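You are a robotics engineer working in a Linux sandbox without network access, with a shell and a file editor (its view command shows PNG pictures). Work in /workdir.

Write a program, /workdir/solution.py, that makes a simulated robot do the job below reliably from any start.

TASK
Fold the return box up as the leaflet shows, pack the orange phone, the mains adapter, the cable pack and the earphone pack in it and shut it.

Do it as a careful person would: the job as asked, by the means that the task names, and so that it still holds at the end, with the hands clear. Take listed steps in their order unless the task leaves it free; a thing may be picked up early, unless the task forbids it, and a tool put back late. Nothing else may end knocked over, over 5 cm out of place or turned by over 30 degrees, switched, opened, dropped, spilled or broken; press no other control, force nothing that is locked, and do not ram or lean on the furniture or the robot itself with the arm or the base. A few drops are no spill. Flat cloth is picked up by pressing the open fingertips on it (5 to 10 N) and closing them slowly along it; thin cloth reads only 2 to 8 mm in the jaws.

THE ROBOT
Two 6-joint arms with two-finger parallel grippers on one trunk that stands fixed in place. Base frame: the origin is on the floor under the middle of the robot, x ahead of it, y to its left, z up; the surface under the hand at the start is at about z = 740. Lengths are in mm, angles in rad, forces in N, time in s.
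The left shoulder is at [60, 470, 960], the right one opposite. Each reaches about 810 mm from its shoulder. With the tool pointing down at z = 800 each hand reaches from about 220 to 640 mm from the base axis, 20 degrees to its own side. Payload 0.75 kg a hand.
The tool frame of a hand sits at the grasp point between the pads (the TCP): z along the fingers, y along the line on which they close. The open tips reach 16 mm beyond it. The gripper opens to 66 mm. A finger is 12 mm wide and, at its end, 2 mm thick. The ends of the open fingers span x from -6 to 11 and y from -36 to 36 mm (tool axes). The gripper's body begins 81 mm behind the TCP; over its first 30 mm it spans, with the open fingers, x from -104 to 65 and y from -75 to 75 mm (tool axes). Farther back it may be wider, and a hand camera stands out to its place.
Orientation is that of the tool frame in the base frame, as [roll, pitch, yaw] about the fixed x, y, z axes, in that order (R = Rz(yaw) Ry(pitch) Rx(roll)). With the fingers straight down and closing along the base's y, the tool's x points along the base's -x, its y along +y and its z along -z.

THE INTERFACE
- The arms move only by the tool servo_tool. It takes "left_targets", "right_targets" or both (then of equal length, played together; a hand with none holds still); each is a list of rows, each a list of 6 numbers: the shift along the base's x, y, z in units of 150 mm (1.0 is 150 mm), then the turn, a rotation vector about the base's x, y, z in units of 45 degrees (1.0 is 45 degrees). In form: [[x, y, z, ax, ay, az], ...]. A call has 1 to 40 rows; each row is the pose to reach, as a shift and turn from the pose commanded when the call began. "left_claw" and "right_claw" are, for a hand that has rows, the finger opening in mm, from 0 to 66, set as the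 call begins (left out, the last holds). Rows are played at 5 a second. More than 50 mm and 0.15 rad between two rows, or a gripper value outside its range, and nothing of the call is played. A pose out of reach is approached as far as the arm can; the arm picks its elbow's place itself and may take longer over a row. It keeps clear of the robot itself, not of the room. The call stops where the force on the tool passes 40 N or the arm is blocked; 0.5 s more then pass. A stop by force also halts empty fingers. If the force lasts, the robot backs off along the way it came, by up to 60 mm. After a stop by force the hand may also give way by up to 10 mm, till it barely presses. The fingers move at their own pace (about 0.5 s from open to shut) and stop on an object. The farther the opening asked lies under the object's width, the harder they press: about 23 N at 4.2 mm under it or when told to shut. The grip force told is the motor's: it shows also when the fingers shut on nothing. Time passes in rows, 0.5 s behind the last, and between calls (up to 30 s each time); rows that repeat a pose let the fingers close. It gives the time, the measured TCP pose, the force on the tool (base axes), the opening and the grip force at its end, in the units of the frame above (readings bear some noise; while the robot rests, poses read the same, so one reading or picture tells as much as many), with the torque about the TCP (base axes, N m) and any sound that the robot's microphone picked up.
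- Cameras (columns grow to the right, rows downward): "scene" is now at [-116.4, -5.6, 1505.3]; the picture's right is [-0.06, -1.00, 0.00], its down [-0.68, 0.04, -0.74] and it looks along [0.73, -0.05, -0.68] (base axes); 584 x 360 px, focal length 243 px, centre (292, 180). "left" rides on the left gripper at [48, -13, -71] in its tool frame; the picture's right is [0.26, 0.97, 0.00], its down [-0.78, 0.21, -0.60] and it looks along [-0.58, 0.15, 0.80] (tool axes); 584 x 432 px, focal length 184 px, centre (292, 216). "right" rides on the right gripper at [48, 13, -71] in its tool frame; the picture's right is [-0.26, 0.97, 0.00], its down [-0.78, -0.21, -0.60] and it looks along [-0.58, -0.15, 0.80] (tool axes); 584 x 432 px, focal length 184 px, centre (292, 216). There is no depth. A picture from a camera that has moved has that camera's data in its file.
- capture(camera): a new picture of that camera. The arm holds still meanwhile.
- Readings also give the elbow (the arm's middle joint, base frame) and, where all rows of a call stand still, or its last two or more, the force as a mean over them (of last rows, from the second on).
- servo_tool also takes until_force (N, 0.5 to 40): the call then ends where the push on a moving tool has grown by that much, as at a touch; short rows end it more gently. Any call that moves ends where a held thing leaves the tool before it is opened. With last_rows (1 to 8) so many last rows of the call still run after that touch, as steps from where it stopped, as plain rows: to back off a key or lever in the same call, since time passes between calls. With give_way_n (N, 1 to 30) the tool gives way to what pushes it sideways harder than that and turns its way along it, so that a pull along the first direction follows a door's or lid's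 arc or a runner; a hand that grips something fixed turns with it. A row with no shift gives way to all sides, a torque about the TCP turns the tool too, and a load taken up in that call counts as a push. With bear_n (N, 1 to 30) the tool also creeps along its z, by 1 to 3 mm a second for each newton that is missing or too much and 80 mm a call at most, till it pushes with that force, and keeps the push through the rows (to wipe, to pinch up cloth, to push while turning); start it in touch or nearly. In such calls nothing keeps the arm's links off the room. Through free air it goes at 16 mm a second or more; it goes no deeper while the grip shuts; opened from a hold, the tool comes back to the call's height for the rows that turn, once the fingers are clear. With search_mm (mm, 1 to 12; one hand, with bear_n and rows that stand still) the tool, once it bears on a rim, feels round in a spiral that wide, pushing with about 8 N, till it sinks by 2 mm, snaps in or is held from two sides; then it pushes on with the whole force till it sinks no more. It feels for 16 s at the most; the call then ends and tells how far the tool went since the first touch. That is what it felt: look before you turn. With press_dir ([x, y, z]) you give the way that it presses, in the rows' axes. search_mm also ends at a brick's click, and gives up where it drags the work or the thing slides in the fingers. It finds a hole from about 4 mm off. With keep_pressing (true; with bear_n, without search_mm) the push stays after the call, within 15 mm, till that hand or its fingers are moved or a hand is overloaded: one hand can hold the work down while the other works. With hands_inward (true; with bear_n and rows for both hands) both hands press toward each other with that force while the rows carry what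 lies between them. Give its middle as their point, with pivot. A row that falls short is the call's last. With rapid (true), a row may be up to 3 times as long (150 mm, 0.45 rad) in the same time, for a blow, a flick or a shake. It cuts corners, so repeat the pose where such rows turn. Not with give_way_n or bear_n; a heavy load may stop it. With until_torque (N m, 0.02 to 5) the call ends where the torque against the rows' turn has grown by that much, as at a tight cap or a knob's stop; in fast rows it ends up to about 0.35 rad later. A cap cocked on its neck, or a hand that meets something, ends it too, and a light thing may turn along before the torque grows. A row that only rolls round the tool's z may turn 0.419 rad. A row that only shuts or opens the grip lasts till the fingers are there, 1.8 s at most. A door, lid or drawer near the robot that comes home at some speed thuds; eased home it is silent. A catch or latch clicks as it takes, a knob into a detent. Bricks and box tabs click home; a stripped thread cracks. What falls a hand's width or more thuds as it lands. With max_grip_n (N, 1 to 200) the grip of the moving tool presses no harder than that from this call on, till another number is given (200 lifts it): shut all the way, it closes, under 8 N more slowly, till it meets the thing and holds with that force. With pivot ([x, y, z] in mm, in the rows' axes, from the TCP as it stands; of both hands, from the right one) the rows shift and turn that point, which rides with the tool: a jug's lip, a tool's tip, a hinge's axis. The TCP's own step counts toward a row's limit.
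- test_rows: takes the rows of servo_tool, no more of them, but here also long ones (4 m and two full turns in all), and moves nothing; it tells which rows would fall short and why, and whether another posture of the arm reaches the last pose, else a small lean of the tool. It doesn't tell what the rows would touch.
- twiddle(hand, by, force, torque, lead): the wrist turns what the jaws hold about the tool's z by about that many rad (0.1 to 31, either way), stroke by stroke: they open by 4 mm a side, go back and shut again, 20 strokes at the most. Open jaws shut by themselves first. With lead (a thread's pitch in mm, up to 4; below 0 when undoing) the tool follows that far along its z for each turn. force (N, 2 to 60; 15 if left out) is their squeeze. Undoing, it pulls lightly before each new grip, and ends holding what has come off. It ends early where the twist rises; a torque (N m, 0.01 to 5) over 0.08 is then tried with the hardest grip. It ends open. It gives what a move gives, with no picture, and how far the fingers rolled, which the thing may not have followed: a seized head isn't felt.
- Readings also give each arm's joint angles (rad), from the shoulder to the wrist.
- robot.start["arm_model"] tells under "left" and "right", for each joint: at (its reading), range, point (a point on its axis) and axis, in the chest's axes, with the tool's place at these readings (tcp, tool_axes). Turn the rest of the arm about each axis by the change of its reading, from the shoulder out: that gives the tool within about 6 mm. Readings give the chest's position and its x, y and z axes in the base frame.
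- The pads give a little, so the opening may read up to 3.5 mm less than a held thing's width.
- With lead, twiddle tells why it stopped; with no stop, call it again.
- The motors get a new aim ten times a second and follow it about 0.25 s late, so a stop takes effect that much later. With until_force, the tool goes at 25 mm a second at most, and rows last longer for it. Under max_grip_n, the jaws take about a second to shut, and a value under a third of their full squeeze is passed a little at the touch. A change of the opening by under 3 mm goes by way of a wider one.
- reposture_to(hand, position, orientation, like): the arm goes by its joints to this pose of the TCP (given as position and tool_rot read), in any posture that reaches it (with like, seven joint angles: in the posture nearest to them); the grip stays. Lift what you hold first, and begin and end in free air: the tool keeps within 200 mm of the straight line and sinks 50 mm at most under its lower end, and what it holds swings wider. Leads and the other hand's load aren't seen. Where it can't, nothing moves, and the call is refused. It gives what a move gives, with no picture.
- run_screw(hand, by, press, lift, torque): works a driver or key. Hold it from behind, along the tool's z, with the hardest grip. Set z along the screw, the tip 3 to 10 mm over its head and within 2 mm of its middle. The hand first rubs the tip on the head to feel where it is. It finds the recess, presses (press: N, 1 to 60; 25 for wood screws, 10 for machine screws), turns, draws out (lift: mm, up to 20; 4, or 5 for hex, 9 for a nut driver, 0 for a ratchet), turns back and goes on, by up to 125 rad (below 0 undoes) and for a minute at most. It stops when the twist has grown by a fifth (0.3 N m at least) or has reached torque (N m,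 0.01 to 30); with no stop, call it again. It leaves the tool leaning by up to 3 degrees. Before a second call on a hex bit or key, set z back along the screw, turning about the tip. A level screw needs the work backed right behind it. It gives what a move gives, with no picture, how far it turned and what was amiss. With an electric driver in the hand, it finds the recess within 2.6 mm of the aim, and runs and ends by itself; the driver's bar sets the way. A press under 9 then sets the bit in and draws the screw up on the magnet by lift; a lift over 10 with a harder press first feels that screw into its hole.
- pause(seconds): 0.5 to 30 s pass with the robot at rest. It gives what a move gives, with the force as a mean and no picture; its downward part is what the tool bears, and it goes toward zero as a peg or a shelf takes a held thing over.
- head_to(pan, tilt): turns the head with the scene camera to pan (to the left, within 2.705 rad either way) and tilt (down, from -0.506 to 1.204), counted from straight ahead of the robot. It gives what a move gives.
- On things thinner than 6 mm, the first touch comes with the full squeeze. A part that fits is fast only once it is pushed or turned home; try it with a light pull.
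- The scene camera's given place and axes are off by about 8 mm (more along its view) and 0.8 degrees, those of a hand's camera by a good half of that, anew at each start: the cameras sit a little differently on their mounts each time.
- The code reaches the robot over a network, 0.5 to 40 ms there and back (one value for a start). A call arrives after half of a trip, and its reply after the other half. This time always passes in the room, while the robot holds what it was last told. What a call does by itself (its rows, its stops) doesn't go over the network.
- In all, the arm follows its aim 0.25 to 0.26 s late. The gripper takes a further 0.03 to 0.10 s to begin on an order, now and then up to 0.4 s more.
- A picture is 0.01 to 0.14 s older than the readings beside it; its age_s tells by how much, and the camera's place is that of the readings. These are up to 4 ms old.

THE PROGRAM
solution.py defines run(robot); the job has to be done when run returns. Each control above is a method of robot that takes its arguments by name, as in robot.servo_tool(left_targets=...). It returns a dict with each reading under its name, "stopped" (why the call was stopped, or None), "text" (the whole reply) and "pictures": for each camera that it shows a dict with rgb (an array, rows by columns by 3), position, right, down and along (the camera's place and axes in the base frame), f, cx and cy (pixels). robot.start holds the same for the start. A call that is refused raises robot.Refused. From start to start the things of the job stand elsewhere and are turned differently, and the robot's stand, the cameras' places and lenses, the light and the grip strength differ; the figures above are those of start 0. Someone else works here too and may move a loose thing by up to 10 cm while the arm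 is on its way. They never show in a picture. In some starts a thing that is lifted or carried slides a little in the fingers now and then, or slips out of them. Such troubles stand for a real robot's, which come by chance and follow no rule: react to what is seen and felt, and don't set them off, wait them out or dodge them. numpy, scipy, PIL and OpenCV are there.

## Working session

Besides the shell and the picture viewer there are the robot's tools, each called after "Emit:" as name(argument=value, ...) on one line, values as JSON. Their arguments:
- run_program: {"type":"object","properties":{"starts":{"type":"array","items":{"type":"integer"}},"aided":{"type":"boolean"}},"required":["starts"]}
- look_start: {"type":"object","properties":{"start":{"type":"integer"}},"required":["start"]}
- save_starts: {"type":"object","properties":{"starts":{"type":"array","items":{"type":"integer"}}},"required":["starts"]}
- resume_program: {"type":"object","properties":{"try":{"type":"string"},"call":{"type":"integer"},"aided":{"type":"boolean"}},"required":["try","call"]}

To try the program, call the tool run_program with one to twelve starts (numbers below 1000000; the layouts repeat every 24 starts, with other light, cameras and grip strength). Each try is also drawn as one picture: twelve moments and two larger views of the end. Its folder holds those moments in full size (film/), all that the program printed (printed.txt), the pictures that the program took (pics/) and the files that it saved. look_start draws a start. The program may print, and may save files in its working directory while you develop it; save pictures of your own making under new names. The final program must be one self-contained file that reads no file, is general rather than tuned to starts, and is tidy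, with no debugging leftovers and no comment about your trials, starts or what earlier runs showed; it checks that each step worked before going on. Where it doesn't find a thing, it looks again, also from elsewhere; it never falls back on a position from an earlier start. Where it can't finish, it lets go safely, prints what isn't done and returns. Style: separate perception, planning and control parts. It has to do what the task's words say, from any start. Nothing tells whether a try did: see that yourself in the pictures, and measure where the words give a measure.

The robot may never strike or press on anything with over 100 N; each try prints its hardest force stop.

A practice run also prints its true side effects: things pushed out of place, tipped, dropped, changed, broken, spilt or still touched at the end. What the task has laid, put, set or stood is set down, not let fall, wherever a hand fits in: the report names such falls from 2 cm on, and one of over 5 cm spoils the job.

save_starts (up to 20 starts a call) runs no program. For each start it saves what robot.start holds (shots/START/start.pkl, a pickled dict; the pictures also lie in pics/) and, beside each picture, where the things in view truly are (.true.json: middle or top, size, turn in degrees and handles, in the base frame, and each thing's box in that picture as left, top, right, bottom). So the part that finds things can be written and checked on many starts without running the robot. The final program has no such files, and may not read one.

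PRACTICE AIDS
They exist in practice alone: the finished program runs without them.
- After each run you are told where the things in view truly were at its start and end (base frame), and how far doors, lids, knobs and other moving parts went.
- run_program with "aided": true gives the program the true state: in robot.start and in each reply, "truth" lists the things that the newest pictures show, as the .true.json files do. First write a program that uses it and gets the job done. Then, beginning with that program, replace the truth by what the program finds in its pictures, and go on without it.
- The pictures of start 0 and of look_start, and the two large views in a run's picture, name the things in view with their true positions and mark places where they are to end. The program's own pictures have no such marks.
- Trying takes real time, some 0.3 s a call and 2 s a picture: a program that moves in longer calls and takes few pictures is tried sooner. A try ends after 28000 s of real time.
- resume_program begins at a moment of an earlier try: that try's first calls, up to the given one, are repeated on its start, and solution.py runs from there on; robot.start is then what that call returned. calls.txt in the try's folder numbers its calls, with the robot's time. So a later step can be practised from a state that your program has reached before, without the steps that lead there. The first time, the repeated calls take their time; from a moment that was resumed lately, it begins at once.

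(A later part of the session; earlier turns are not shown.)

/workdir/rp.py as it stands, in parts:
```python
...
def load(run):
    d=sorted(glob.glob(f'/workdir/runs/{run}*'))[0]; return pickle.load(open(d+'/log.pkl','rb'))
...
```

Emit:
run_program(starts=[350,351,352,353,354,355,356,357,358,359], aided=false)

```text
start 350: the program ran to its end; ended at 1214 s after 789 calls; force stops 0; side effects: none; picture: runs/104_start350/film.png
truly, at the start (base frame, mm): return box middle [466.0, 14.0, 741.0], turned 176.0 degrees; orange phone middle [504.0, 328.0, 748.0], turned -56.0 degrees; return box inside top [466.0, 13.0, 743.0], turned 176.0 degrees; mains adapter middle [366.0, 284.0, 751.0], turned -82.0 degrees; cable pack middle [621.0, -261.0, 750.0], turned -107.0 degrees; earphone pack middle [500.0, -359.0, 749.0], turned 30.0 degrees; return box right back ear middle [336.0, -76.0, 741.0], turned to 0.0 degrees (shut 90.0, open 0.0); return box right lid wing middle [340.0, -173.0, 741.0], turned to 0.0 degrees (shut 90.0, open 0.0); return box right front ear middle [349.0, 122.0, 741.0], turned to -0.0 degrees (shut 90.0, open 0.0); return box back wall middle [459.0, -84.0, 741.0], turned to -0.0 degrees (shut 90.0, open 0.0); return box lid middle [453.0, -178.0, 741.0], turned to 0.0 degrees (shut 90.0, open 0.0); return box right side middle [342.0, 22.0, 741.0], turned to 0.0 degrees (shut 90.0, open 0.0); return box front wall middle [472.0, 113.0, 741.0], turned to -0.0 degrees (shut 90.0, open 0.0); return box lid flap middle [447.0, -266.0, 741.0], turned to 0.0 degrees (shut 90.0, open 0.0); return box wall top middle [474.0, 141.0, 741.0], turned to -0.0 degrees (shut 90.0, open 0.0); return box inner wall middle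 [476.0, 168.0, 741.0], turned to -0.0 degrees (shut 90.0, open 0.0)
truly, at the end (base frame, mm): return box middle [410.0, 4.0, 741.0], turned -179.0 degrees; white plug middle [360.0, 463.0, 744.0], turned 0.0 degrees; blue plug middle [450.0, 478.0, 744.0], turned 0.0 degrees; black plug middle [405.0, 675.0, 745.0], turned 0.0 degrees; return box wall top middle [409.0, 75.0, 791.0], turned to 81.7 degrees (shut 90.0, open 0.0); return box front wall middle [409.0, 79.0, 766.0], turned to 89.5 degrees (shut 90.0, open 0.0); return box back wall middle [412.0, -71.0, 766.0], turned to 87.5 degrees (shut 90.0, open 0.0); return box inner wall middle [409.0, 72.0, 767.0], turned to 97.4 degrees (shut 90.0, open 0.0); return box lid flap middle [409.0, 67.0, 770.0], turned to 86.9 degrees (shut 90.0, open 0.0)
truly, parts that move: return box right back ear turns from 90 (shut) to 0 (open) degrees: 0 at the start, -26.6 to 155.1 on the way, 89.8 at the end; return box right lid wing turns from 90 (shut) to 0 (open) degrees: 0 at the start, 0 to 172 on the way, 100.4 at the end; return box right front ear turns from 90 (shut) to 0 (open) degrees: -0 at the start, -26.6 to 145.4 on the way, 89.6 at the end; return box back wall turns from 90 (shut) to 0 (open) degrees: -0 at the start, -0.7 to 90.6 on the way, 87.5 at the end; return box lid turns from 90 (shut) to 0 (open) degrees: 0 at the start, -0.5 to 92.8 on the way, 92.8 at the end; return box right side turns from 90 (shut) to 0 (open) degrees: 0 at the start, 0 to 145.9 on the way, 89.3 at the end; return box front wall turns from 90 (shut) to 0 (open) degrees: -0 at the start, -0.1 to 92.4 on the way, 89.5 at the end; return box lid flap turns from 90 (shut) to 0 (open) degrees: 0 at the start, 0 to 118.8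 on the way, 86.9 at the end
The box is folded, packed and shut.

start 351: the program ran to its end; ended at 1248 s after 806 calls; force stops 0; side effects: none; picture: runs/104_start351/film.png
truly, at the start (base frame, mm): return box middle [398.0, -25.0, 741.0], turned 9.0 degrees; orange phone middle [464.0, 307.0, 748.0], turned -92.0 degrees; return box inside top [397.0, -23.0, 743.0], turned 9.0 degrees; mains adapter middle [344.0, 356.0, 751.0], turned 96.0 degrees; cable pack middle [437.0, -404.0, 750.0], turned -6.0 degrees; earphone pack middle [316.0, -311.0, 749.0], turned 17.0 degrees; return box lid middle [368.0, 165.0, 741.0], turned to 0.0 degrees (shut 90.0, open 0.0); return box lid flap middle [355.0, 253.0, 741.0], turned to 0.0 degrees (shut 90.0, open 0.0); return box right lid wing middle [480.0, 185.0, 741.0], turned to 0.0 degrees (shut 90.0, open 0.0); return box back wall middle [383.0, 72.0, 741.0], turned to -0.0 degrees (shut 90.0, open 0.0); return box left lid wing middle [256.0, 151.0, 741.0], turned to 0.0 degrees (shut 90.0, open 0.0); return box right back ear middle [505.0, 91.0, 741.0], turned to 0.0 degrees (shut 90.0, open 0.0); return box left back ear middle [261.0, 53.0, 741.0], turned to 0.0 degrees (shut 90.0, open 0.0); return box left front ear middle [291.0, -143.0, 741.0], turned to -0.0 degrees (shut 90.0, open 0.0); return box right side middle [520.0, -6.0, 741.0], turned to 0.0 degrees (shut 90.0, open 0.0); return box wall top middle [417.0, -150.0, 741.0], turned to -0.0 degrees (shut 90.0, open 0.0)
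truly, at the end (base frame, mm): return box middle [376.0, -3.0, 741.0], turned -1.0 degrees; orange phone middle [403.0, -21.0, 751.0], turned -91.0 degrees; return box inside top [376.0, -1.0, 743.0], turned -1.0 degrees; mains adapter middle [321.0, -24.0, 754.0], turned 87.0 degrees; cable pack middle [418.0, 40.0, 753.0], turned 172.0 degrees; earphone pack middle [337.0, 35.0, 752.0], turned 178.0 degrees; blue plug middle [350.0, 478.0, 744.0], turned 0.0 degrees; white plug middle [260.0, 463.0, 744.0], turned 0.0 degrees; black plug middle [305.0, 675.0, 745.0], turned 0.0 degrees; return box wall top middle [374.0, -74.0, 791.0], turned to 82.7 degrees (shut 90.0, open 0.0); return box front wall middle [374.0, -77.0, 766.0], turned to 89.5 degrees (shut 90.0, open 0.0); return box left front ear middle [304.0, -73.0, 766.0], turned to 89.6 degrees (shut 90.0, open 0.0); return box inner wall middle [374.0, -70.0, 767.0], turned to 96.4 degrees (shut 90.0, open 0.0); return box lid flap middle [374.0, -66.0, 771.0], turned to 87.3 degrees (shut 90.0, open 0.0); return box back wall middle [377.0, 72.0, 766.0], turned to 87.5 degrees (shut 90.0, open 0.0); return box left back ear middle [305.0, 69.0, 766.0], turned to 89.8 degrees (shut 90.0, open 0.0)
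truly, parts that move: return box lid turns from 90 (shut) to 0 (open) degrees: 0 at the start, -0.7 to 92.5 on the way, 92.3 at the end; return box lid flap turns from 90 (shut) to 0 (open) degrees: 0 at the start, 0 to 122.5 on the way, 87.3 at the end; return box right lid wing turns from 90 (shut) to 0 (open) degrees: 0 at the start, 0 to 172 on the way, 100.4 at the end; return box back wall turns from 90 (shut) to 0 (open) degrees: -0 at the start, -0.8 to 90.6 on the way, 87.5 at the end; return box left lid wing turns from 90 (shut) to 0 (open) degrees: 0 at the start, 0 to 172 on the way, 100.6 at the end; return box right back ear turns from 90 (shut) to 0 (open) degrees: 0 at the start, -27.4 to 172 on the way, 90.1 at the end; return box left back ear turns from 90 (shut) to 0 (open) degrees: 0 at the start, -27.9 to 156 on the way, 89.8 at the end; return box left front ear turns from 90 (shut) to 0 (open) degrees: -0 at the start, -27.9 to 146.2 on the way, 89.6 at the end
The box is folded, packed and shut.

start 352: the program ran to its end; ended at 1203 s after 786 calls; force stops 0; side effects: none; picture: runs/104_start352/film.png
truly, at the start (base frame, mm): return box middle [431.0, -62.0, 741.0], turned -168.0 degrees; orange phone middle [480.0, 218.0, 748.0], turned 98.0 degrees; return box inside top [431.0, -64.0, 743.0], turned -168.0 degrees; mains adapter middle [717.0, 221.0, 751.0], turned 128.0 degrees; cable pack middle [409.0, -435.0, 750.0], turned -44.0 degrees; earphone pack middle [313.0, -386.0, 749.0], turned 146.0 degrees; return box inner wall middle [398.0, 89.0, 741.0], turned to -0.0 degrees (shut 90.0, open 0.0); return box wall top middle [404.0, 62.0, 741.0], turned to -0.0 degrees (shut 90.0, open 0.0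); return box front wall middle [410.0, 35.0, 741.0], turned to -0.0 degrees (shut 90.0, open 0.0); return box right front ear middle [289.0, 9.0, 741.0], turned to -0.0 degrees (shut 90.0, open 0.0); return box lid flap middle [491.0, -337.0, 741.0], turned to 0.0 degrees (shut 90.0, open 0.0); return box lid middle [472.0, -250.0, 741.0], turned to 0.0 degrees (shut 90.0, open 0.0); return box right lid wing middle [362.0, -277.0, 741.0], turned to 0.0 degrees (shut 90.0, open 0.0); return box left front ear middle [530.0, 62.0, 741.0], turned to -0.0 degrees (shut 90.0, open 0.0); return box right side middle [310.0, -88.0, 741.0], turned to 0.0 degrees (shut 90.0, open 0.0); return box left lid wing middle [583.0, -229.0, 741.0], turned to 0.0 degrees (shut 90.0, open 0.0)
truly, at the end (base frame, mm): return box middle [379.0, 0.0, 741.0], turned -180.0 degrees; white plug middle [310.0, 413.0, 744.0], turned 0.0 degrees; blue plug middle [400.0, 428.0, 744.0], turned 0.0 degrees; return box wall top middle [379.0, 71.0, 791.0], turned to 84.1 degrees (shut 90.0, open 0.0); return box front wall middle [379.0, 74.0, 766.0], turned to 89.4 degrees (shut 90.0, open 0.0); return box inner wall middle [379.0, 67.0, 767.0], turned to 95.0 degrees (shut 90.0, open 0.0); return box lid flap middle [379.0, 62.0, 774.0], turned to 88.3 degrees (shut 90.0, open 0.0); return box back wall middle [379.0, -76.0, 766.0], turned to 87.3 degrees (shut 90.0, open 0.0)
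truly, parts that move: return box inner wall turns from 90 (shut) to 0 (open) degrees: -0 at the start, -0 to 109.5 on the way, 95 at the end; return box wall top turns from 90 (shut) to 0 (open) degrees: -0 at the start, -0 to 97.1 on the way, 84.1 at the end; return box front wall turns from 90 (shut) to 0 (open) degrees: -0 at the start, -0.1 to 91.1 on the way, 89.4 at the end; return box right front ear turns from 90 (shut) to 0 (open) degrees: -0 at the start, -29 to 146.9 on the way, 89.6 at the end; return box lid flap turns from 90 (shut) to 0 (open) degrees: 0 at the start, 0 to 124.4 on the way, 88.3 at the end; return box lid turns from 90 (shut) to 0 (open) degrees: 0 at the start, -0.7 to 91.5 on the way, 91.1 at the end; return box right lid wing turns from 90 (shut) to 0 (open) degrees: 0 at the start, 0 to 172 on the way, 100.4 at the end; return box left front ear turns from 90 (shut) to 0 (open) degrees: -0 at the start, -24.6 to 151.9 on the way, 89.6 at the end
The box is folded, packed and shut.

start 353: the program ran to its end; ended at 1155 s after 736 calls; force stops 0; side effects: none; picture: runs/104_start353/film.png
truly, at the start (base frame, mm): return box middle [438.0, -52.0, 741.0], turned -179.0 degrees; orange phone middle [459.0, 386.0, 748.0], turned 0.0 degrees; return box inside top [438.0, -54.0, 743.0], turned -179.0 degrees; mains adapter middle [450.0, 195.0, 751.0], turned 27.0 degrees; cable pack middle [666.0, -358.0, 750.0], turned -104.0 degrees; earphone pack middle [326.0, -403.0, 749.0], turned -54.0 degrees; return box right front ear middle [312.0, 46.0, 741.0], turned to -0.0 degrees (shut 90.0, open 0.0); return box right back ear middle [316.0, -153.0, 741.0], turned to 0.0 degrees (shut 90.0,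 open 0.0); return box right side middle [314.0, -54.0, 741.0], turned to 0.0 degrees (shut 90.0, open 0.0); return box right lid wing middle [329.0, -249.0, 741.0], turned to 0.0 degrees (shut 90.0, open 0.0); return box back wall middle [440.0, -151.0, 741.0], turned to -0.0 degrees (shut 90.0, open 0.0); return box wall top middle [435.0, 75.0, 741.0], turned to -0.0 degrees (shut 90.0, open 0.0); return box front wall middle [436.0, 47.0, 741.0], turned to -0.0 degrees (shut 90.0, open 0.0); return box inner wall middle [435.0, 102.0, 741.0], turned to -0.0 degrees (shut 90.0, open 0.0); return box lid middle [442.0, -244.0, 741.0], turned to 0.0 degrees (shut 90.0, open 0.0); return box lid flap middle [444.0, -333.0, 741.0], turned to 0.0 degrees (shut 90.0, open 0.0)
truly, at the end (base frame, mm): return box middle [377.0, 3.0, 741.0], turned -179.0 degrees; white plug middle [310.0, 463.0, 744.0], turned 0.0 degrees; blue plug middle [400.0, 478.0, 744.0], turned 0.0 degrees; black plug middle [355.0, 675.0, 745.0], turned 0.0 degrees; return box wall top middle [376.0, 74.0, 791.0], turned to 84.7 degrees (shut 90.0, open 0.0); return box front wall middle [376.0, 77.0, 766.0], turned to 89.4 degrees (shut 90.0, open 0.0); return box inner wall middle [376.0, 70.0, 767.0], turned to 94.4 degrees (shut 90.0, open 0.0); return box lid flap middle [376.0, 66.0, 770.0], turned to 86.9 degrees (shut 90.0, open 0.0); return box back wall middle [379.0, -72.0, 766.0], turned to 87.5 degrees (shut 90.0, open 0.0)
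truly, parts that move: return box right front ear turns from 90 (shut) to 0 (open) degrees: -0 at the start, -24.8 to 149.7 on the way, 89.6 at the end; return box right back ear turns from 90 (shut) to 0 (open) degrees: 0 at the start, -24.8 to 152.3 on the way, 89.4 at the end; return box right side turns from 90 (shut) to 0 (open) degrees: 0 at the start, 0 to 145.2 on the way, 89.4 at the end; return box right lid wing turns from 90 (shut) to 0 (open) degrees: 0 at the start, 0 to 172 on the way, 100.1 at the end; return box back wall turns from 90 (shut) to 0 (open) degrees: -0 at the start, -0.5 to 90.5 on the way, 87.5 at the end; return box wall top turns from 90 (shut) to 0 (open) degrees: -0 at the start, -0 to 97.9 on the way, 84.7 at the end; return box front wall turns from 90 (shut) to 0 (open) degrees: -0 at the start, -0.1 to 90.9 on the way, 89.4 at the end; return box inner wall turns from 90 (shut) to 0 (open) degrees: -0 at the start, -0 to 102.5 on the way, 94.4 at the end
The box is folded, packed and shut.

start 354: the program ran to its end; ended at 1153 s after 746 calls; force stops 0; side effects: none; picture: runs/104_start354/film.png
truly, at the start (base frame, mm): return box middle [423.0, 3.0, 741.0], turned 168.0 degrees; orange phone middle [430.0, 389.0, 748.0], turned 111.0 degrees; return box inside top [423.0, 2.0, 743.0], turned 168.0 degrees; mains adapter middle [307.0, 276.0, 751.0], turned -128.0 degrees; cable pack middle [585.0, -371.0, 750.0], turned 100.0 degrees; earphone pack middle [308.0, -388.0, 749.0], turned -4.0 degrees; return box right front ear middle [323.0, 127.0, 741.0], turned to -0.0 degrees (shut 90.0, open 0.0); return box right side middle [302.0, 29.0, 741.0], turned to 0.0 degrees (shut 90.0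, open 0.0); return box right lid wing middle [272.0, -164.0, 741.0], turned to 0.0 degrees (shut 90.0, open 0.0); return box right back ear middle [282.0, -67.0, 741.0], turned to 0.0 degrees (shut 90.0, open 0.0); return box front wall middle [444.0, 100.0, 741.0], turned to -0.0 degrees (shut 90.0, open 0.0); return box lid middle [384.0, -185.0, 741.0], turned to 0.0 degrees (shut 90.0, open 0.0); return box wall top middle [450.0, 127.0, 741.0], turned to -0.0 degrees (shut 90.0, open 0.0); return box back wall middle [403.0, -93.0, 741.0], turned to -0.0 degrees (shut 90.0, open 0.0); return box inner wall middle [455.0, 154.0, 741.0], turned to -0.0 degrees (shut 90.0, open 0.0); return box lid flap middle [365.0, -272.0, 741.0], turned to 0.0 degrees (shut 90.0, open 0.0)
truly, at the end (base frame, mm): return box middle [380.0, 1.0, 741.0], turned -179.0 degrees; white plug middle [310.0, 463.0, 744.0], turned 0.0 degrees; blue plug middle [400.0, 478.0, 744.0], turned 0.0 degrees; black plug middle [355.0, 675.0, 745.0], turned 0.0 degrees; return box wall top middle [379.0, 72.0, 791.0], turned to 81.7 degrees (shut 90.0, open 0.0); return box front wall middle [379.0, 75.0, 766.0], turned to 89.5 degrees (shut 90.0, open 0.0); return box inner wall middle [379.0, 68.0, 767.0], turned to 97.4 degrees (shut 90.0, open 0.0); return box back wall middle [381.0, -74.0, 766.0], turned to 87.5 degrees (shut 90.0, open 0.0); return box lid flap middle [379.0, 64.0, 769.0], turned to 86.6 degrees (shut 90.0, open 0.0)
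truly, parts that move: return box right front ear turns from 90 (shut) to 0 (open) degrees: -0 at the start, -27.9 to 147 on the way, 89.6 at the end; return box right side turns from 90 (shut) to 0 (open) degrees: 0 at the start, 0 to 146.9 on the way, 89.4 at the end; return box right lid wing turns from 90 (shut) to 0 (open) degrees: 0 at the start, 0 to 172 on the way, 100.5 at the end; return box right back ear turns from 90 (shut) to 0 (open) degrees: 0 at the start, -27.9 to 154.3 on the way, 89.4 at the end; return box front wall turns from 90 (shut) to 0 (open) degrees: -0 at the start, -0.1 to 91 on the way, 89.5 at the end; return box lid turns from 90 (shut) to 0 (open) degrees: 0 at the start, -0.5 to 93.1 on the way, 93.1 at the end; return box wall top turns from 90 (shut) to 0 (open) degrees: -0 at the start, -0 to 96.6 on the way, 81.7 at the end; return box back wall turns from 90 (shut) to 0 (open) degrees: -0 at the start, -0.3 to 90.5 on the way, 87.5 at the end
The box is folded, packed and shut.

start 355: the program ran to its end; ended at 1190 s after 764 calls; force stops 0; side effects: none; picture: runs/104_start355/film.png
truly, at the start (base frame, mm): return box middle [325.0, 61.0, 741.0], turned 173.0 degrees; orange phone middle [591.0, 261.0, 748.0], turned -160.0 degrees; return box inside top [325.0, 59.0, 743.0], turned 173.0 degrees; mains adapter middle [424.0, 353.0, 751.0], turned -64.0 degrees; cable pack middle [494.0, -326.0, 750.0], turned -177.0 degrees; earphone pack middle [362.0, -357.0, 749.0], turned -104.0 degrees; return box wall top middle [341.0, 187.0, 741.0], turned to -0.0 degrees (shut 90.0, open 0.0); return box front wall middle [338.0, 159.0, 741.0], turned to -0.0 degrees (shut 90.0, open 0.0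); return box inner wall middle [345.0, 214.0, 741.0], turned to -0.0 degrees (shut 90.0, open 0.0); return box lid middle [301.0, -130.0, 741.0], turned to 0.0 degrees (shut 90.0, open 0.0); return box back wall middle [313.0, -37.0, 741.0], turned to -0.0 degrees (shut 90.0, open 0.0); return box left front ear middle [460.0, 145.0, 741.0], turned to -0.0 degrees (shut 90.0, open 0.0); return box left lid wing middle [413.0, -147.0, 741.0], turned to 0.0 degrees (shut 90.0, open 0.0); return box left back ear middle [436.0, -52.0, 741.0], turned to 0.0 degrees (shut 90.0, open 0.0); return box lid flap middle [290.0, -218.0, 741.0], turned to 0.0 degrees (shut 90.0, open 0.0); return box left side middle [448.0, 45.0, 741.0], turned to 0.0 degrees (shut 90.0, open 0.0)
truly, at the end (base frame, mm): return box middle [371.0, 2.0, 741.0], turned -179.0 degrees; blue plug middle [300.0, 478.0, 744.0], turned 0.0 degrees; black plug middle [255.0, 675.0, 745.0], turned 0.0 degrees; return box wall top middle [369.0, 73.0, 791.0], turned to 82.3 degrees (shut 90.0, open 0.0); return box front wall middle [369.0, 77.0, 766.0], turned to 89.5 degrees (shut 90.0, open 0.0); return box back wall middle [372.0, -72.0, 766.0], turned to 90.3 degrees (shut 90.0, open 0.0); return box inner wall middle [369.0, 69.0, 767.0], turned to 96.8 degrees (shut 90.0, open 0.0)
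truly, parts that move: return box wall top turns from 90 (shut) to 0 (open) degrees: -0 at the start, -0 to 96.7 on the way, 82.3 at the end; return box front wall turns from 90 (shut) to 0 (open) degrees: -0 at the start, -0.1 to 90.9 on the way, 89.5 at the end; return box inner wall turns from 90 (shut) to 0 (open) degrees: -0 at the start, -0 to 109.4 on the way, 96.8 at the end; return box lid turns from 90 (shut) to 0 (open) degrees: 0 at the start, -0.7 to 92 on the way, 92 at the end; return box back wall turns from 90 (shut) to 0 (open) degrees: -0 at the start, -0.9 to 90.5 on the way, 90.3 at the end; return box left front ear turns from 90 (shut) to 0 (open) degrees: -0 at the start, -26.9 to 151.4 on the way, 89.6 at the end; return box left lid wing turns from 90 (shut) to 0 (open) degrees: 0 at the start, 0 to 172 on the way, 99.9 at the end; return box left back ear turns from 90 (shut) to 0 (open) degrees: 0 at the start, -26.9 to 158.2 on the way, 89.8 at the end
The box is folded, packed and shut.

start 356: the program ran to its end; ended at 1129 s after 731 calls; force stops 0; side effects: none; picture: runs/104_start356/film.png
truly, at the start (base frame, mm): return box middle [442.0, 39.0, 741.0], turned 161.0 degrees; orange phone middle [564.0, 306.0, 748.0], turned 86.0 degrees; return box inside top [441.0, 37.0, 743.0], turned 161.0 degrees; mains adapter middle [460.0, 331.0, 751.0], turned -27.0 degrees; cable pack middle [509.0, -316.0, 750.0], turned -73.0 degrees; earphone pack middle [332.0, -357.0, 749.0], turned -121.0 degrees; return box lid middle [380.0, -143.0, 741.0], turned to 0.0 degrees (shut 90.0, open 0.0); return box right side middle [325.0, 79.0, 741.0], turned to 0.0 degrees (shut 90.0, open 0.0); return box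 lid flap middle [352.0, -228.0, 741.0], turned to 0.0 degrees (shut 90.0, open 0.0); return box right front ear middle [357.0, 173.0, 741.0], turned to -0.0 degrees (shut 90.0, open 0.0); return box left lid wing middle [487.0, -182.0, 741.0], turned to 0.0 degrees (shut 90.0, open 0.0); return box right lid wing middle [272.0, -110.0, 741.0], turned to 0.0 degrees (shut 90.0, open 0.0); return box back wall middle [410.0, -55.0, 741.0], turned to -0.0 degrees (shut 90.0, open 0.0); return box front wall middle [473.0, 133.0, 741.0], turned to -0.0 degrees (shut 90.0, open 0.0); return box right back ear middle [293.0, -15.0, 741.0], turned to 0.0 degrees (shut 90.0, open 0.0); return box wall top middle [482.0, 159.0, 741.0], turned to -0.0 degrees (shut 90.0, open 0.0)
truly, at the end (base frame, mm): return box middle [375.0, 3.0, 741.0], turned -180.0 degrees; blue plug middle [350.0, 478.0, 744.0], turned 0.0 degrees; white plug middle [260.0, 463.0, 744.0], turned 0.0 degrees; black plug middle [305.0, 675.0, 745.0], turned 0.0 degrees; return box wall top middle [374.0, 74.0, 791.0], turned to 80.9 degrees (shut 90.0, open 0.0); return box front wall middle [374.0, 77.0, 766.0], turned to 89.5 degrees (shut 90.0, open 0.0); return box inner wall middle [374.0, 70.0, 767.0], turned to 98.2 degrees (shut 90.0, open 0.0); return box lid flap middle [374.0, 66.0, 770.0], turned to 86.9 degrees (shut 90.0, open 0.0); return box back wall middle [375.0, -72.0, 766.0], turned to 87.5 degrees (shut 90.0, open 0.0)
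truly, parts that move: return box lid turns from 90 (shut) to 0 (open) degrees: 0 at the start, -0.5 to 92.8 on the way, 92.8 at the end; return box right side turns from 90 (shut) to 0 (open) degrees: 0 at the start, 0 to 147.1 on the way, 89.5 at the end; return box lid flap turns from 90 (shut) to 0 (open) degrees: 0 at the start, 0 to 121.8 on the way, 86.9 at the end; return box right front ear turns from 90 (shut) to 0 (open) degrees: -0 at the start, -28.7 to 147.8 on the way, 89.6 at the end; return box left lid wing turns from 90 (shut) to 0 (open) degrees: 0 at the start, 0 to 172 on the way, 99.8 at the end; return box right lid wing turns from 90 (shut) to 0 (open) degrees: 0 at the start, 0 to 172 on the way, 100 at the end; return box back wall turns from 90 (shut) to 0 (open) degrees: -0 at the start, -0.6 to 90.5 on the way, 87.5 at the end; return box front wall turns from 90 (shut) to 0 (open) degrees: -0 at the start, -0.1 to 91 on the way, 89.5 at the end
The box is folded, packed and shut.

start 357: the program ran to its end; ended at 1167 s after 748 calls; force stops 0; side effects: none; picture: runs/104_start357/film.png
truly, at the start (base frame, mm): return box middle [417.0, 4.0, 741.0], turned 179.0 degrees; orange phone middle [276.0, 238.0, 748.0], turned 0.0 degrees; return box inside top [417.0, 2.0, 743.0], turned 179.0 degrees; mains adapter middle [376.0, 264.0, 751.0], turned 45.0 degrees; cable pack middle [525.0, -358.0, 750.0], turned -6.0 degrees; earphone pack middle [333.0, -378.0, 749.0], turned 145.0 degrees; return box right front ear middle [295.0, 106.0, 741.0], turned to -0.0 degrees (shut 90.0, open 0.0); return box front wall middle [419.0, 103.0, 741.0], turned to -0.0 degrees (shut 90.0, open 0.0); return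 box wall top middle [419.0, 131.0, 741.0], turned to -0.0 degrees (shut 90.0, open 0.0); return box inner wall middle [420.0, 158.0, 741.0], turned to -0.0 degrees (shut 90.0, open 0.0); return box right side middle [293.0, 6.0, 741.0], turned to 0.0 degrees (shut 90.0, open 0.0); return box right lid wing middle [300.0, -189.0, 741.0], turned to 0.0 degrees (shut 90.0, open 0.0); return box lid flap middle [412.0, -277.0, 741.0], turned to 0.0 degrees (shut 90.0, open 0.0); return box lid middle [413.0, -188.0, 741.0], turned to 0.0 degrees (shut 90.0, open 0.0); return box back wall middle [415.0, -95.0, 741.0], turned to -0.0 degrees (shut 90.0, open 0.0); return box right back ear middle [292.0, -92.0, 741.0], turned to 0.0 degrees (shut 90.0, open 0.0)
truly, at the end (base frame, mm): return box middle [380.0, 6.0, 741.0], turned -178.0 degrees; blue plug middle [350.0, 428.0, 744.0], turned 0.0 degrees; white plug middle [260.0, 413.0, 744.0], turned 0.0 degrees; black plug middle [305.0, 625.0, 745.0], turned 0.0 degrees; return box wall top middle [378.0, 77.0, 791.0], turned to 81.3 degrees (shut 90.0, open 0.0); return box front wall middle [378.0, 81.0, 766.0], turned to 89.5 degrees (shut 90.0, open 0.0); return box back wall middle [382.0, -69.0, 766.0], turned to 88.3 degrees (shut 90.0, open 0.0); return box inner wall middle [378.0, 74.0, 767.0], turned to 97.8 degrees (shut 90.0, open 0.0)
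truly, parts that move: return box right front ear turns from 90 (shut) to 0 (open) degrees: -0 at the start, -27.9 to 148 on the way, 89.6 at the end; return box front wall turns from 90 (shut) to 0 (open) degrees: -0 at the start, -0 to 91.6 on the way, 89.5 at the end; return box wall top turns from 90 (shut) to 0 (open) degrees: -0 at the start, -0 to 96.7 on the way, 81.3 at the end; return box inner wall turns from 90 (shut) to 0 (open) degrees: -0 at the start, -0 to 109.3 on the way, 97.8 at the end; return box right side turns from 90 (shut) to 0 (open) degrees: 0 at the start, 0 to 146.8 on the way, 89.3 at the end; return box right lid wing turns from 90 (shut) to 0 (open) degrees: 0 at the start, 0 to 172 on the way, 100.2 at the end; return box lid flap turns from 90 (shut) to 0 (open) degrees: 0 at the start, 0 to 118.4 on the way, 87.2 at the end; return box lid turns from 90 (shut) to 0 (open) degrees: 0 at the start, -0.7 to 92.7 on the way, 92.7 at the end
The box is folded, packed and shut.

start 358: the program ran to its end; ended at 1317 s after 876 calls; force stops 0; side effects: none; picture: runs/104_start358/film.png
truly, at the start (base frame, mm): return box middle [428.0, -48.0, 741.0], turned -150.0 degrees; orange phone middle [551.0, 345.0, 748.0], turned -51.0 degrees; return box inside top [429.0, -49.0, 743.0], turned -150.0 degrees; mains adapter middle [338.0, 221.0, 751.0], turned 114.0 degrees; cable pack middle [332.0, -282.0, 750.0], turned -179.0 degrees; earphone pack middle [309.0, -377.0, 749.0], turned -141.0 degrees; return box inner wall middle [351.0, 85.0, 741.0], turned to -0.0 degrees (shut 90.0, open 0.0); return box wall top middle [365.0, 61.0, 741.0], turned to -0.0 degrees (shut 90.0, open 0.0); return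 box right side middle [322.0, -110.0, 741.0], turned to 0.0 degrees (shut 90.0, open 0.0); return box front wall middle [379.0, 37.0, 741.0], turned to -0.0 degrees (shut 90.0, open 0.0); return box right back ear middle [371.0, -195.0, 741.0], turned to 0.0 degrees (shut 90.0, open 0.0); return box left front ear middle [485.0, 101.0, 741.0], turned to -0.0 degrees (shut 90.0, open 0.0); return box right front ear middle [271.0, -24.0, 741.0], turned to -0.0 degrees (shut 90.0, open 0.0); return box back wall middle [478.0, -133.0, 741.0], turned to -0.0 degrees (shut 90.0, open 0.0); return box right lid wing middle [429.0, -274.0, 741.0], turned to 0.0 degrees (shut 90.0, open 0.0); return box lid middle [525.0, -214.0, 741.0], turned to 0.0 degrees (shut 90.0, open 0.0)
truly, at the end (base frame, mm): return box middle [375.0, 12.0, 741.0], turned -178.0 degrees; white plug middle [310.0, 463.0, 744.0], turned 0.0 degrees; blue plug middle [400.0, 478.0, 744.0], turned 0.0 degrees; return box wall top middle [373.0, 83.0, 791.0], turned to 83.2 degrees (shut 90.0, open 0.0); return box front wall middle [373.0, 86.0, 766.0], turned to 89.4 degrees (shut 90.0, open 0.0); return box inner wall middle [373.0, 79.0, 767.0], turned to 95.9 degrees (shut 90.0, open 0.0); return box back wall middle [378.0, -63.0, 766.0], turned to 87.5 degrees (shut 90.0, open 0.0)
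truly, parts that move: return box inner wall turns from 90 (shut) to 0 (open) degrees: -0 at the start, -0 to 108.8 on the way, 95.9 at the end; return box wall top turns from 90 (shut) to 0 (open) degrees: -0 at the start, -0 to 97.1 on the way, 83.2 at the end; return box right side turns from 90 (shut) to 0 (open) degrees: 0 at the start, 0 to 145.8 on the way, 89.5 at the end; return box front wall turns from 90 (shut) to 0 (open) degrees: -0 at the start, -0.1 to 90.9 on the way, 89.4 at the end; return box right back ear turns from 90 (shut) to 0 (open) degrees: 0 at the start, -26.3 to 155.5 on the way, 89.4 at the end; return box left front ear turns from 90 (shut) to 0 (open) degrees: -0 at the start, -27.9 to 151.3 on the way, 89.6 at the end; return box right front ear turns from 90 (shut) to 0 (open) degrees: -0 at the start, -26.3 to 147.2 on the way, 89.6 at the end; return box back wall turns from 90 (shut) to 0 (open) degrees: -0 at the start, -0.7 to 90.5 on the way, 87.5 at the end
Trouble while trying to fold up the far side: the far side does not lift
The box is folded, packed and shut.

start 359: the program ran to its end; ended at 1167 s after 748 calls; force stops 0; side effects: none; picture: runs/104_start359/film.png
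truly, at the start (base frame, mm): return box middle [398.0, 44.0, 741.0], turned -154.0 degrees; orange phone middle [528.0, 344.0, 748.0], turned 114.0 degrees; return box inside top [398.0, 43.0, 743.0], turned -154.0 degrees; mains adapter middle [370.0, 308.0, 751.0], turned 7.0 degrees; cable pack middle [354.0, -345.0, 750.0], turned 136.0 degrees; earphone pack middle [519.0, -359.0, 749.0], turned 80.0 degrees; return box right lid wing middle [380.0, -181.0, 741.0], turned to 0.0 degrees (shut 90.0, open 0.0); return box left front ear middle [466.0, 188.0, 741.0], turned to -0.0 degrees (shut 90.0, open 0.0); return box inner wall middle [331.0, 183.0, 741.0], turned to -0.0 degrees (shut 90.0, open 0.0); return box wall top middle [343.0, 158.0, 741.0], turned to -0.0 degrees (shut 90.0, open 0.0); return box front wall middle [355.0, 133.0, 741.0], turned to -0.0 degrees (shut 90.0, open 0.0); return box right back ear middle [329.0, -98.0, 741.0], turned to 0.0 degrees (shut 90.0, open 0.0); return box lid middle [481.0, -129.0, 741.0], turned to -0.0 degrees (shut 90.0, open 0.0); return box lid flap middle [519.0, -210.0, 741.0], turned to 0.0 degrees (shut 90.0, open 0.0); return box back wall middle [440.0, -45.0, 741.0], turned to -0.0 degrees (shut 90.0, open 0.0); return box left side middle [509.0, 97.0, 741.0], turned to 0.0 degrees (shut 90.0, open 0.0)
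truly, at the end (base frame, mm): return box middle [379.0, 5.0, 741.0], turned -178.0 degrees; white plug middle [310.0, 463.0, 744.0], turned 0.0 degrees; blue plug middle [400.0, 478.0, 744.0], turned 0.0 degrees; return box wall top middle [377.0, 76.0, 791.0], turned to 81.3 degrees (shut 90.0, open 0.0); return box front wall middle [376.0, 79.0, 766.0], turned to 89.5 degrees (shut 90.0, open 0.0); return box back wall middle [382.0, -70.0, 766.0], turned to 88.8 degrees (shut 90.0, open 0.0); return box inner wall middle [377.0, 72.0, 767.0], turned to 97.7 degrees (shut 90.0, open 0.0)
truly, parts that move: return box right lid wing turns from 90 (shut) to 0 (open) degrees: 0 at the start, 0 to 172 on the way, 100.1 at the end; return box left front ear turns from 90 (shut) to 0 (open) degrees: -0 at the start, -22 to 147.3 on the way, 89.6 at the end; return box inner wall turns from 90 (shut) to 0 (open) degrees: -0 at the start, -0 to 107 on the way, 97.7 at the end; return box wall top turns from 90 (shut) to 0 (open) degrees: -0 at the start, -0 to 96.5 on the way, 81.3 at the end; return box front wall turns from 90 (shut) to 0 (open) degrees: -0 at the start, -0.1 to 91.3 on the way, 89.5 at the end; return box right back ear turns from 90 (shut) to 0 (open) degrees: 0 at the start, -27.2 to 154.2 on the way, 89.5 at the end; return box lid turns from 90 (shut) to 0 (open) degrees: -0 at the start, -0.5 to 92.9 on the way, 92.9 at the end; return box lid flap turns from 90 (shut) to 0 (open) degrees: 0 at the start, 0 to 120.2 on the way, 87.1 at the end
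The box is folded, packed and shut.
```

View /workdir/runs/104_start358/film.png

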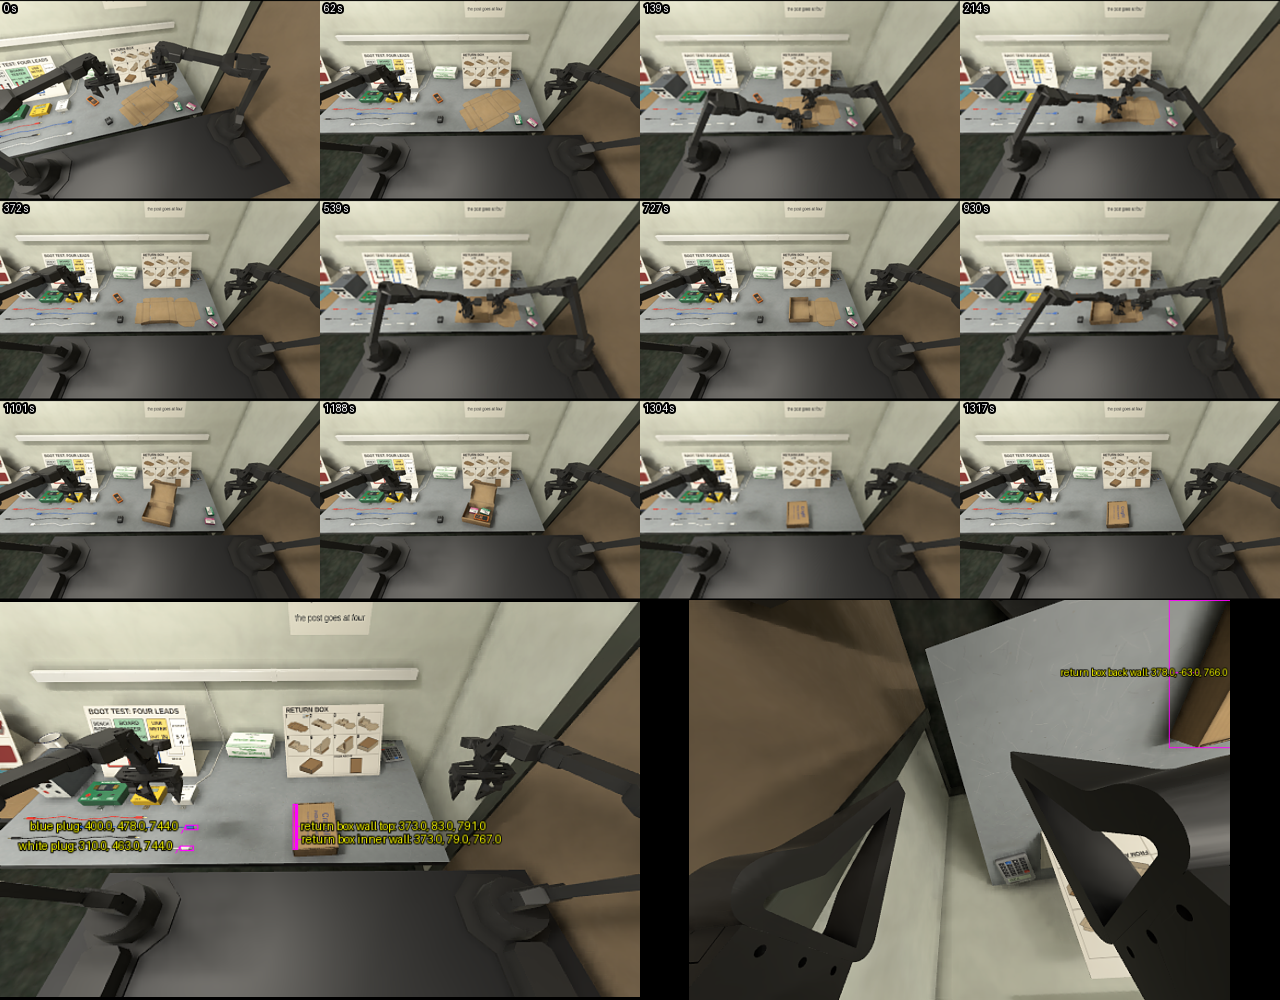

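```bash
cd /workdir && ls runs/104_start358 runs/104_start358/film && ls runs/104_start358/pics | tail -8 && cat runs/104_start35*/printed.txt
```

```text
runs/104_start358:
calls.txt
film
film.png
pics
printed.txt
solution.py

runs/104_start358/film:
00_0s.png
01_62s.png
02_139s.png
03_214s.png
04_372s.png
05_539s.png
06_727s.png
07_930s.png
08_1101s.png
09_1188s.png
10_1304s.png
11_1317s.png
903_left.json
903_left.png
921_scene.json
921_scene.png
924_left.json
924_left.png
927_scene.json
927_scene.png
The box is folded, packed and shut.
The box is folded, packed and shut.
The box is folded, packed and shut.
The box is folded, packed and shut.
The box is folded, packed and shut.
The box is folded, packed and shut.
The box is folded, packed and shut.
The box is folded, packed and shut.
Trouble while trying to fold up the far side: the far side does not lift
The box is folded, packed and shut.
The box is folded, packed and shut.
```

```bash
cd /workdir && cat > chk.py <<'EOF'
import sys,glob,cv2,numpy as np,os,json
run=sys.argv[1]; rows=[]
for d in sorted(glob.glob(f'runs/{run}_*')):
    pics=sorted(glob.glob(d+'/pics/*.png'),key=lambda p:int(os.path.basename(p).split('_')[0]))
    scenes=[p for p in pics if 'scene' in p]; hands=[p for p in pics if 'scene' not in p]
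    def crop(p):
        j=json.load(open(p[:-4]+'.json')); im=cv2.imread(p)
        c=np.array([380,0,770.])-np.array(j['position']); z=c@j['along']; u,v=j['cx']+j['f']*(c@j['right'])/z,j['cy']+j['f']*(c@j['down'])/z
        u,v=int(u),int(v); return cv2.resize(im[v-50:v+40,u-50:u+50],None,fx=2.7,fy=2.7,interpolation=cv2.INTER_CUBIC)
    a=crop(scenes[-3]); b=crop(scenes[-1]); c=cv2.resize(cv2.imread(hands[-1]),(328,243))
    r=np.hstack([a,b,c]); cv2.putText(r,d[-3:],(4,20),0,0.7,(0,255,255),2); rows.append(r)
if len(rows)%2: rows.append(rows[0]*0)
cv2.imwrite('v/a.png',np.vstack([np.hstack(rows[i:i+2]) for i in range(0,len(rows),2)]))
EOF
python chk.py 104
```

```text
(no output)
```

View /workdir/v/a.png

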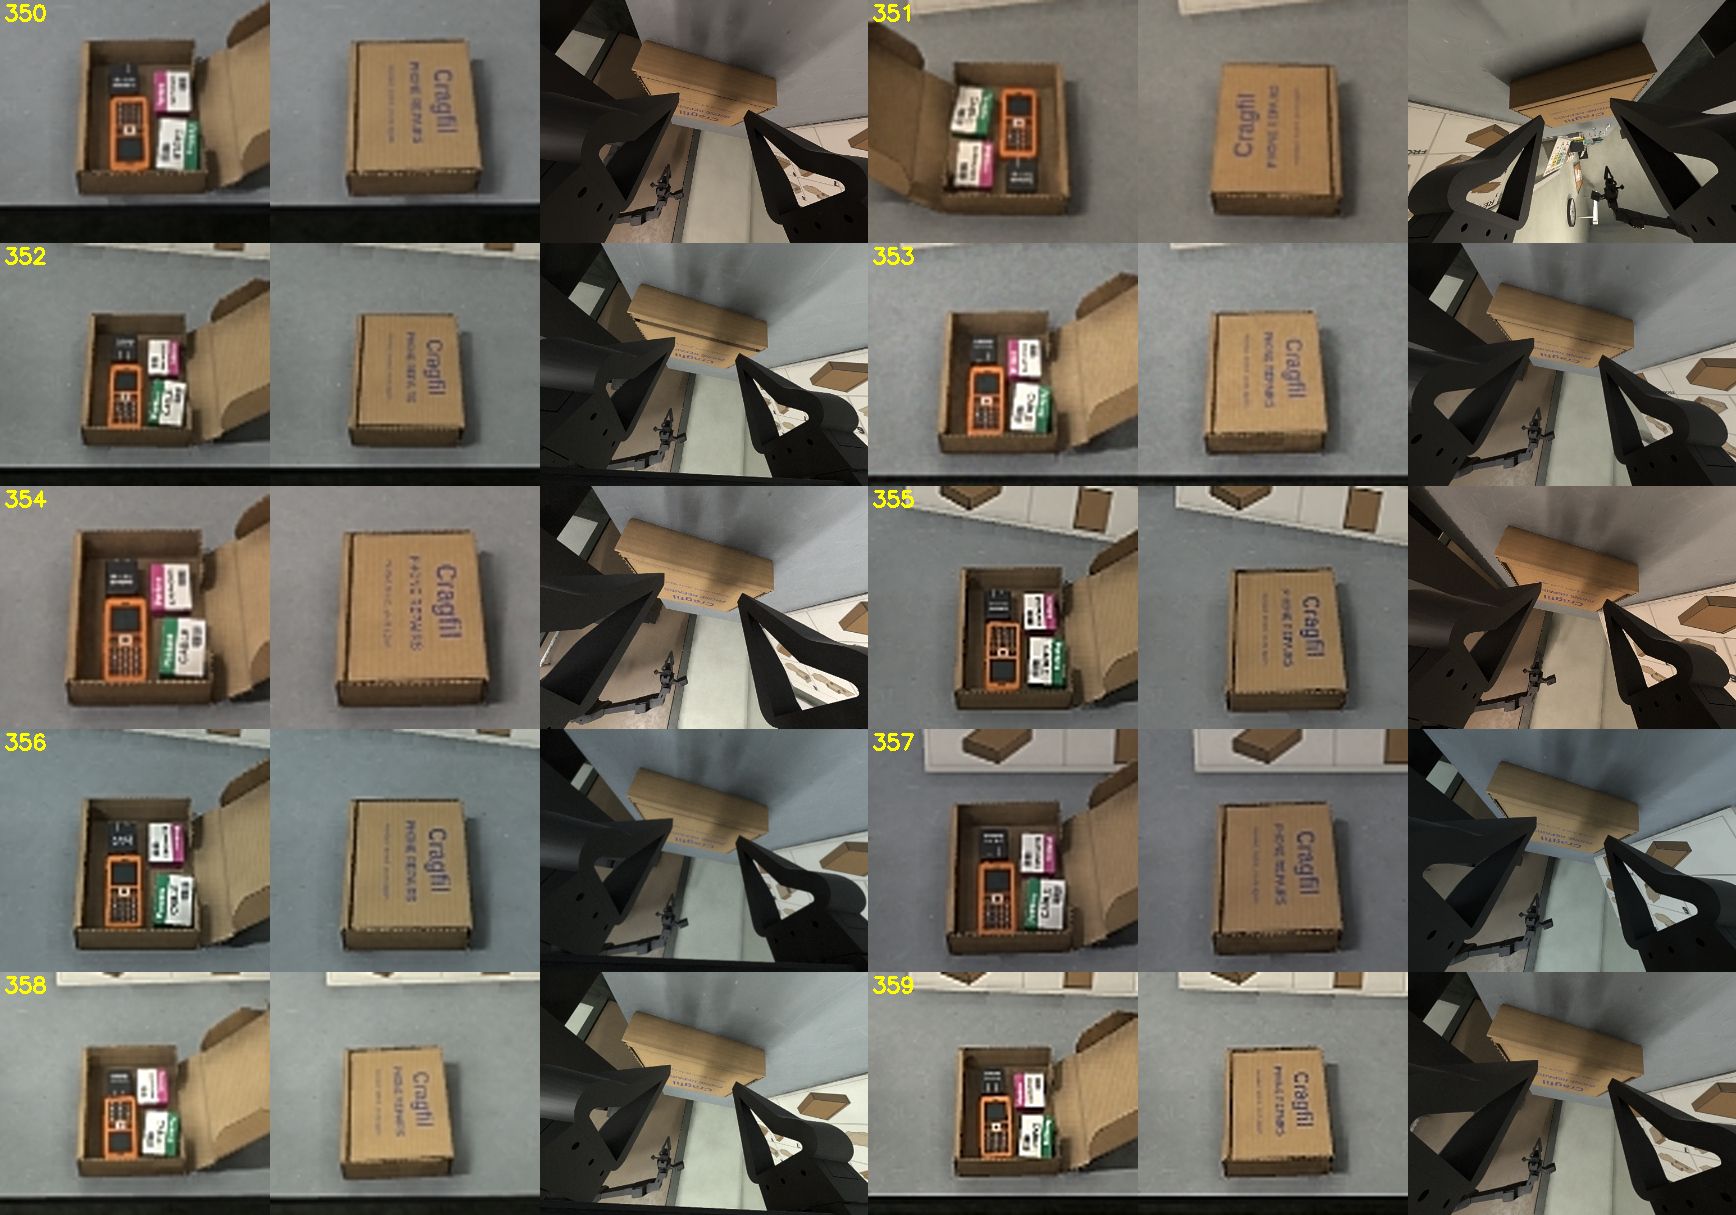

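```bash
cd /workdir && ls runs/104_start352/pics/*.png | tail -22 | xargs -n1 basename | tr '\n' ' '; echo; ls runs/104_start353/pics/*.png | tail -16 | xargs -n1 basename | tr '\n' ' '; echo; tail -70 runs/104_start352/calls.txt | cut -c1-160
```

```text
723_scene.png 725_left.png 727_left.png 732_left.png 738_left.png 741_scene.png 743_left.png 745_left.png 756_scene.png 758_left.png 760_left.png 765_left.png 771_left.png 774_scene.png 777_left.png 784_scene.png 787_left.png 805_left.png 813_left.png 831_scene.png 834_left.png 837_scene.png 
698_left.png 704_left.png 707_scene.png 709_left.png 711_left.png 716_left.png 722_left.png 725_scene.png 728_left.png 735_scene.png 738_left.png 756_left.png 763_left.png 781_scene.png 784_left.png 787_scene.png 
717 1087.1 s servo_tool
718 1088.4 s servo_tool
719 1089.8 s servo_tool
720 1091.5 s servo_tool
721 1091.5 s capture
722 1093.1 s servo_tool
723 1097.3 s servo_tool
724 1097.3 s capture
725 1101.2 s servo_tool
726 1102.1 s servo_tool
727 1102.2 s capture
728 1104.1 s servo_tool
729 1105.4 s servo_tool
730 1111.8 s servo_tool
731 1113.2 s servo_tool
732 1114.7 s servo_tool
733 1117.3 s servo_tool
734 1117.3 s capture
735 1121.3 s servo_tool
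736 1122.7 s servo_tool
737 1122.7 s capture
738 1124.8 s servo_tool
739 1126.0 s servo_tool
740 1126.9 s servo_tool
741 1130.9 s servo_tool
742 1134.3 s servo_tool
743 1135.7 s servo_tool
744 1136.8 s servo_tool
745 1138.0 s servo_tool
746 1139.1 s servo_tool
747 1140.3 s servo_tool
748 1141.4 s servo_tool
749 1142.5 s servo_tool
750 1143.3 s servo_tool
751 1144.6 s servo_tool
752 1146.4 s servo_tool
753 1150.2 s servo_tool
754 1151.1 s servo_tool
755 1151.1 s capture
756 1153.7 s servo_tool
757 1155.0 s servo_tool
758 1156.3 s servo_tool
759 1157.7 s servo_tool
760 1158.6 s servo_tool
761 1160.2 s servo_tool
762 1161.5 s servo_tool
763 1161.5 s capture
764 1162.8 s servo_tool
765 1163.9 s servo_tool
766 1164.8 s servo_tool
767 1166.3 s servo_tool
768 1167.2 s servo_tool
769 1168.8 s servo_tool
770 1169.7 s servo_tool
771 1171.2 s servo_tool
772 1172.1 s servo_tool
773 1173.5 s servo_tool
774 1174.5 s servo_tool
775 1176.0 s servo_tool
776 1182.5 s pause
777 1183.5 s servo_tool
778 1185.7 s servo_tool
779 1189.7 s servo_tool
780 1189.7 s capture
781 1196.8 s servo_tool
782 1198.1 s servo_tool
783 1198.1 s capture
784 1199.2 s servo_tool
785 1203.1 s servo_tool
786 1203.2 s capture
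```

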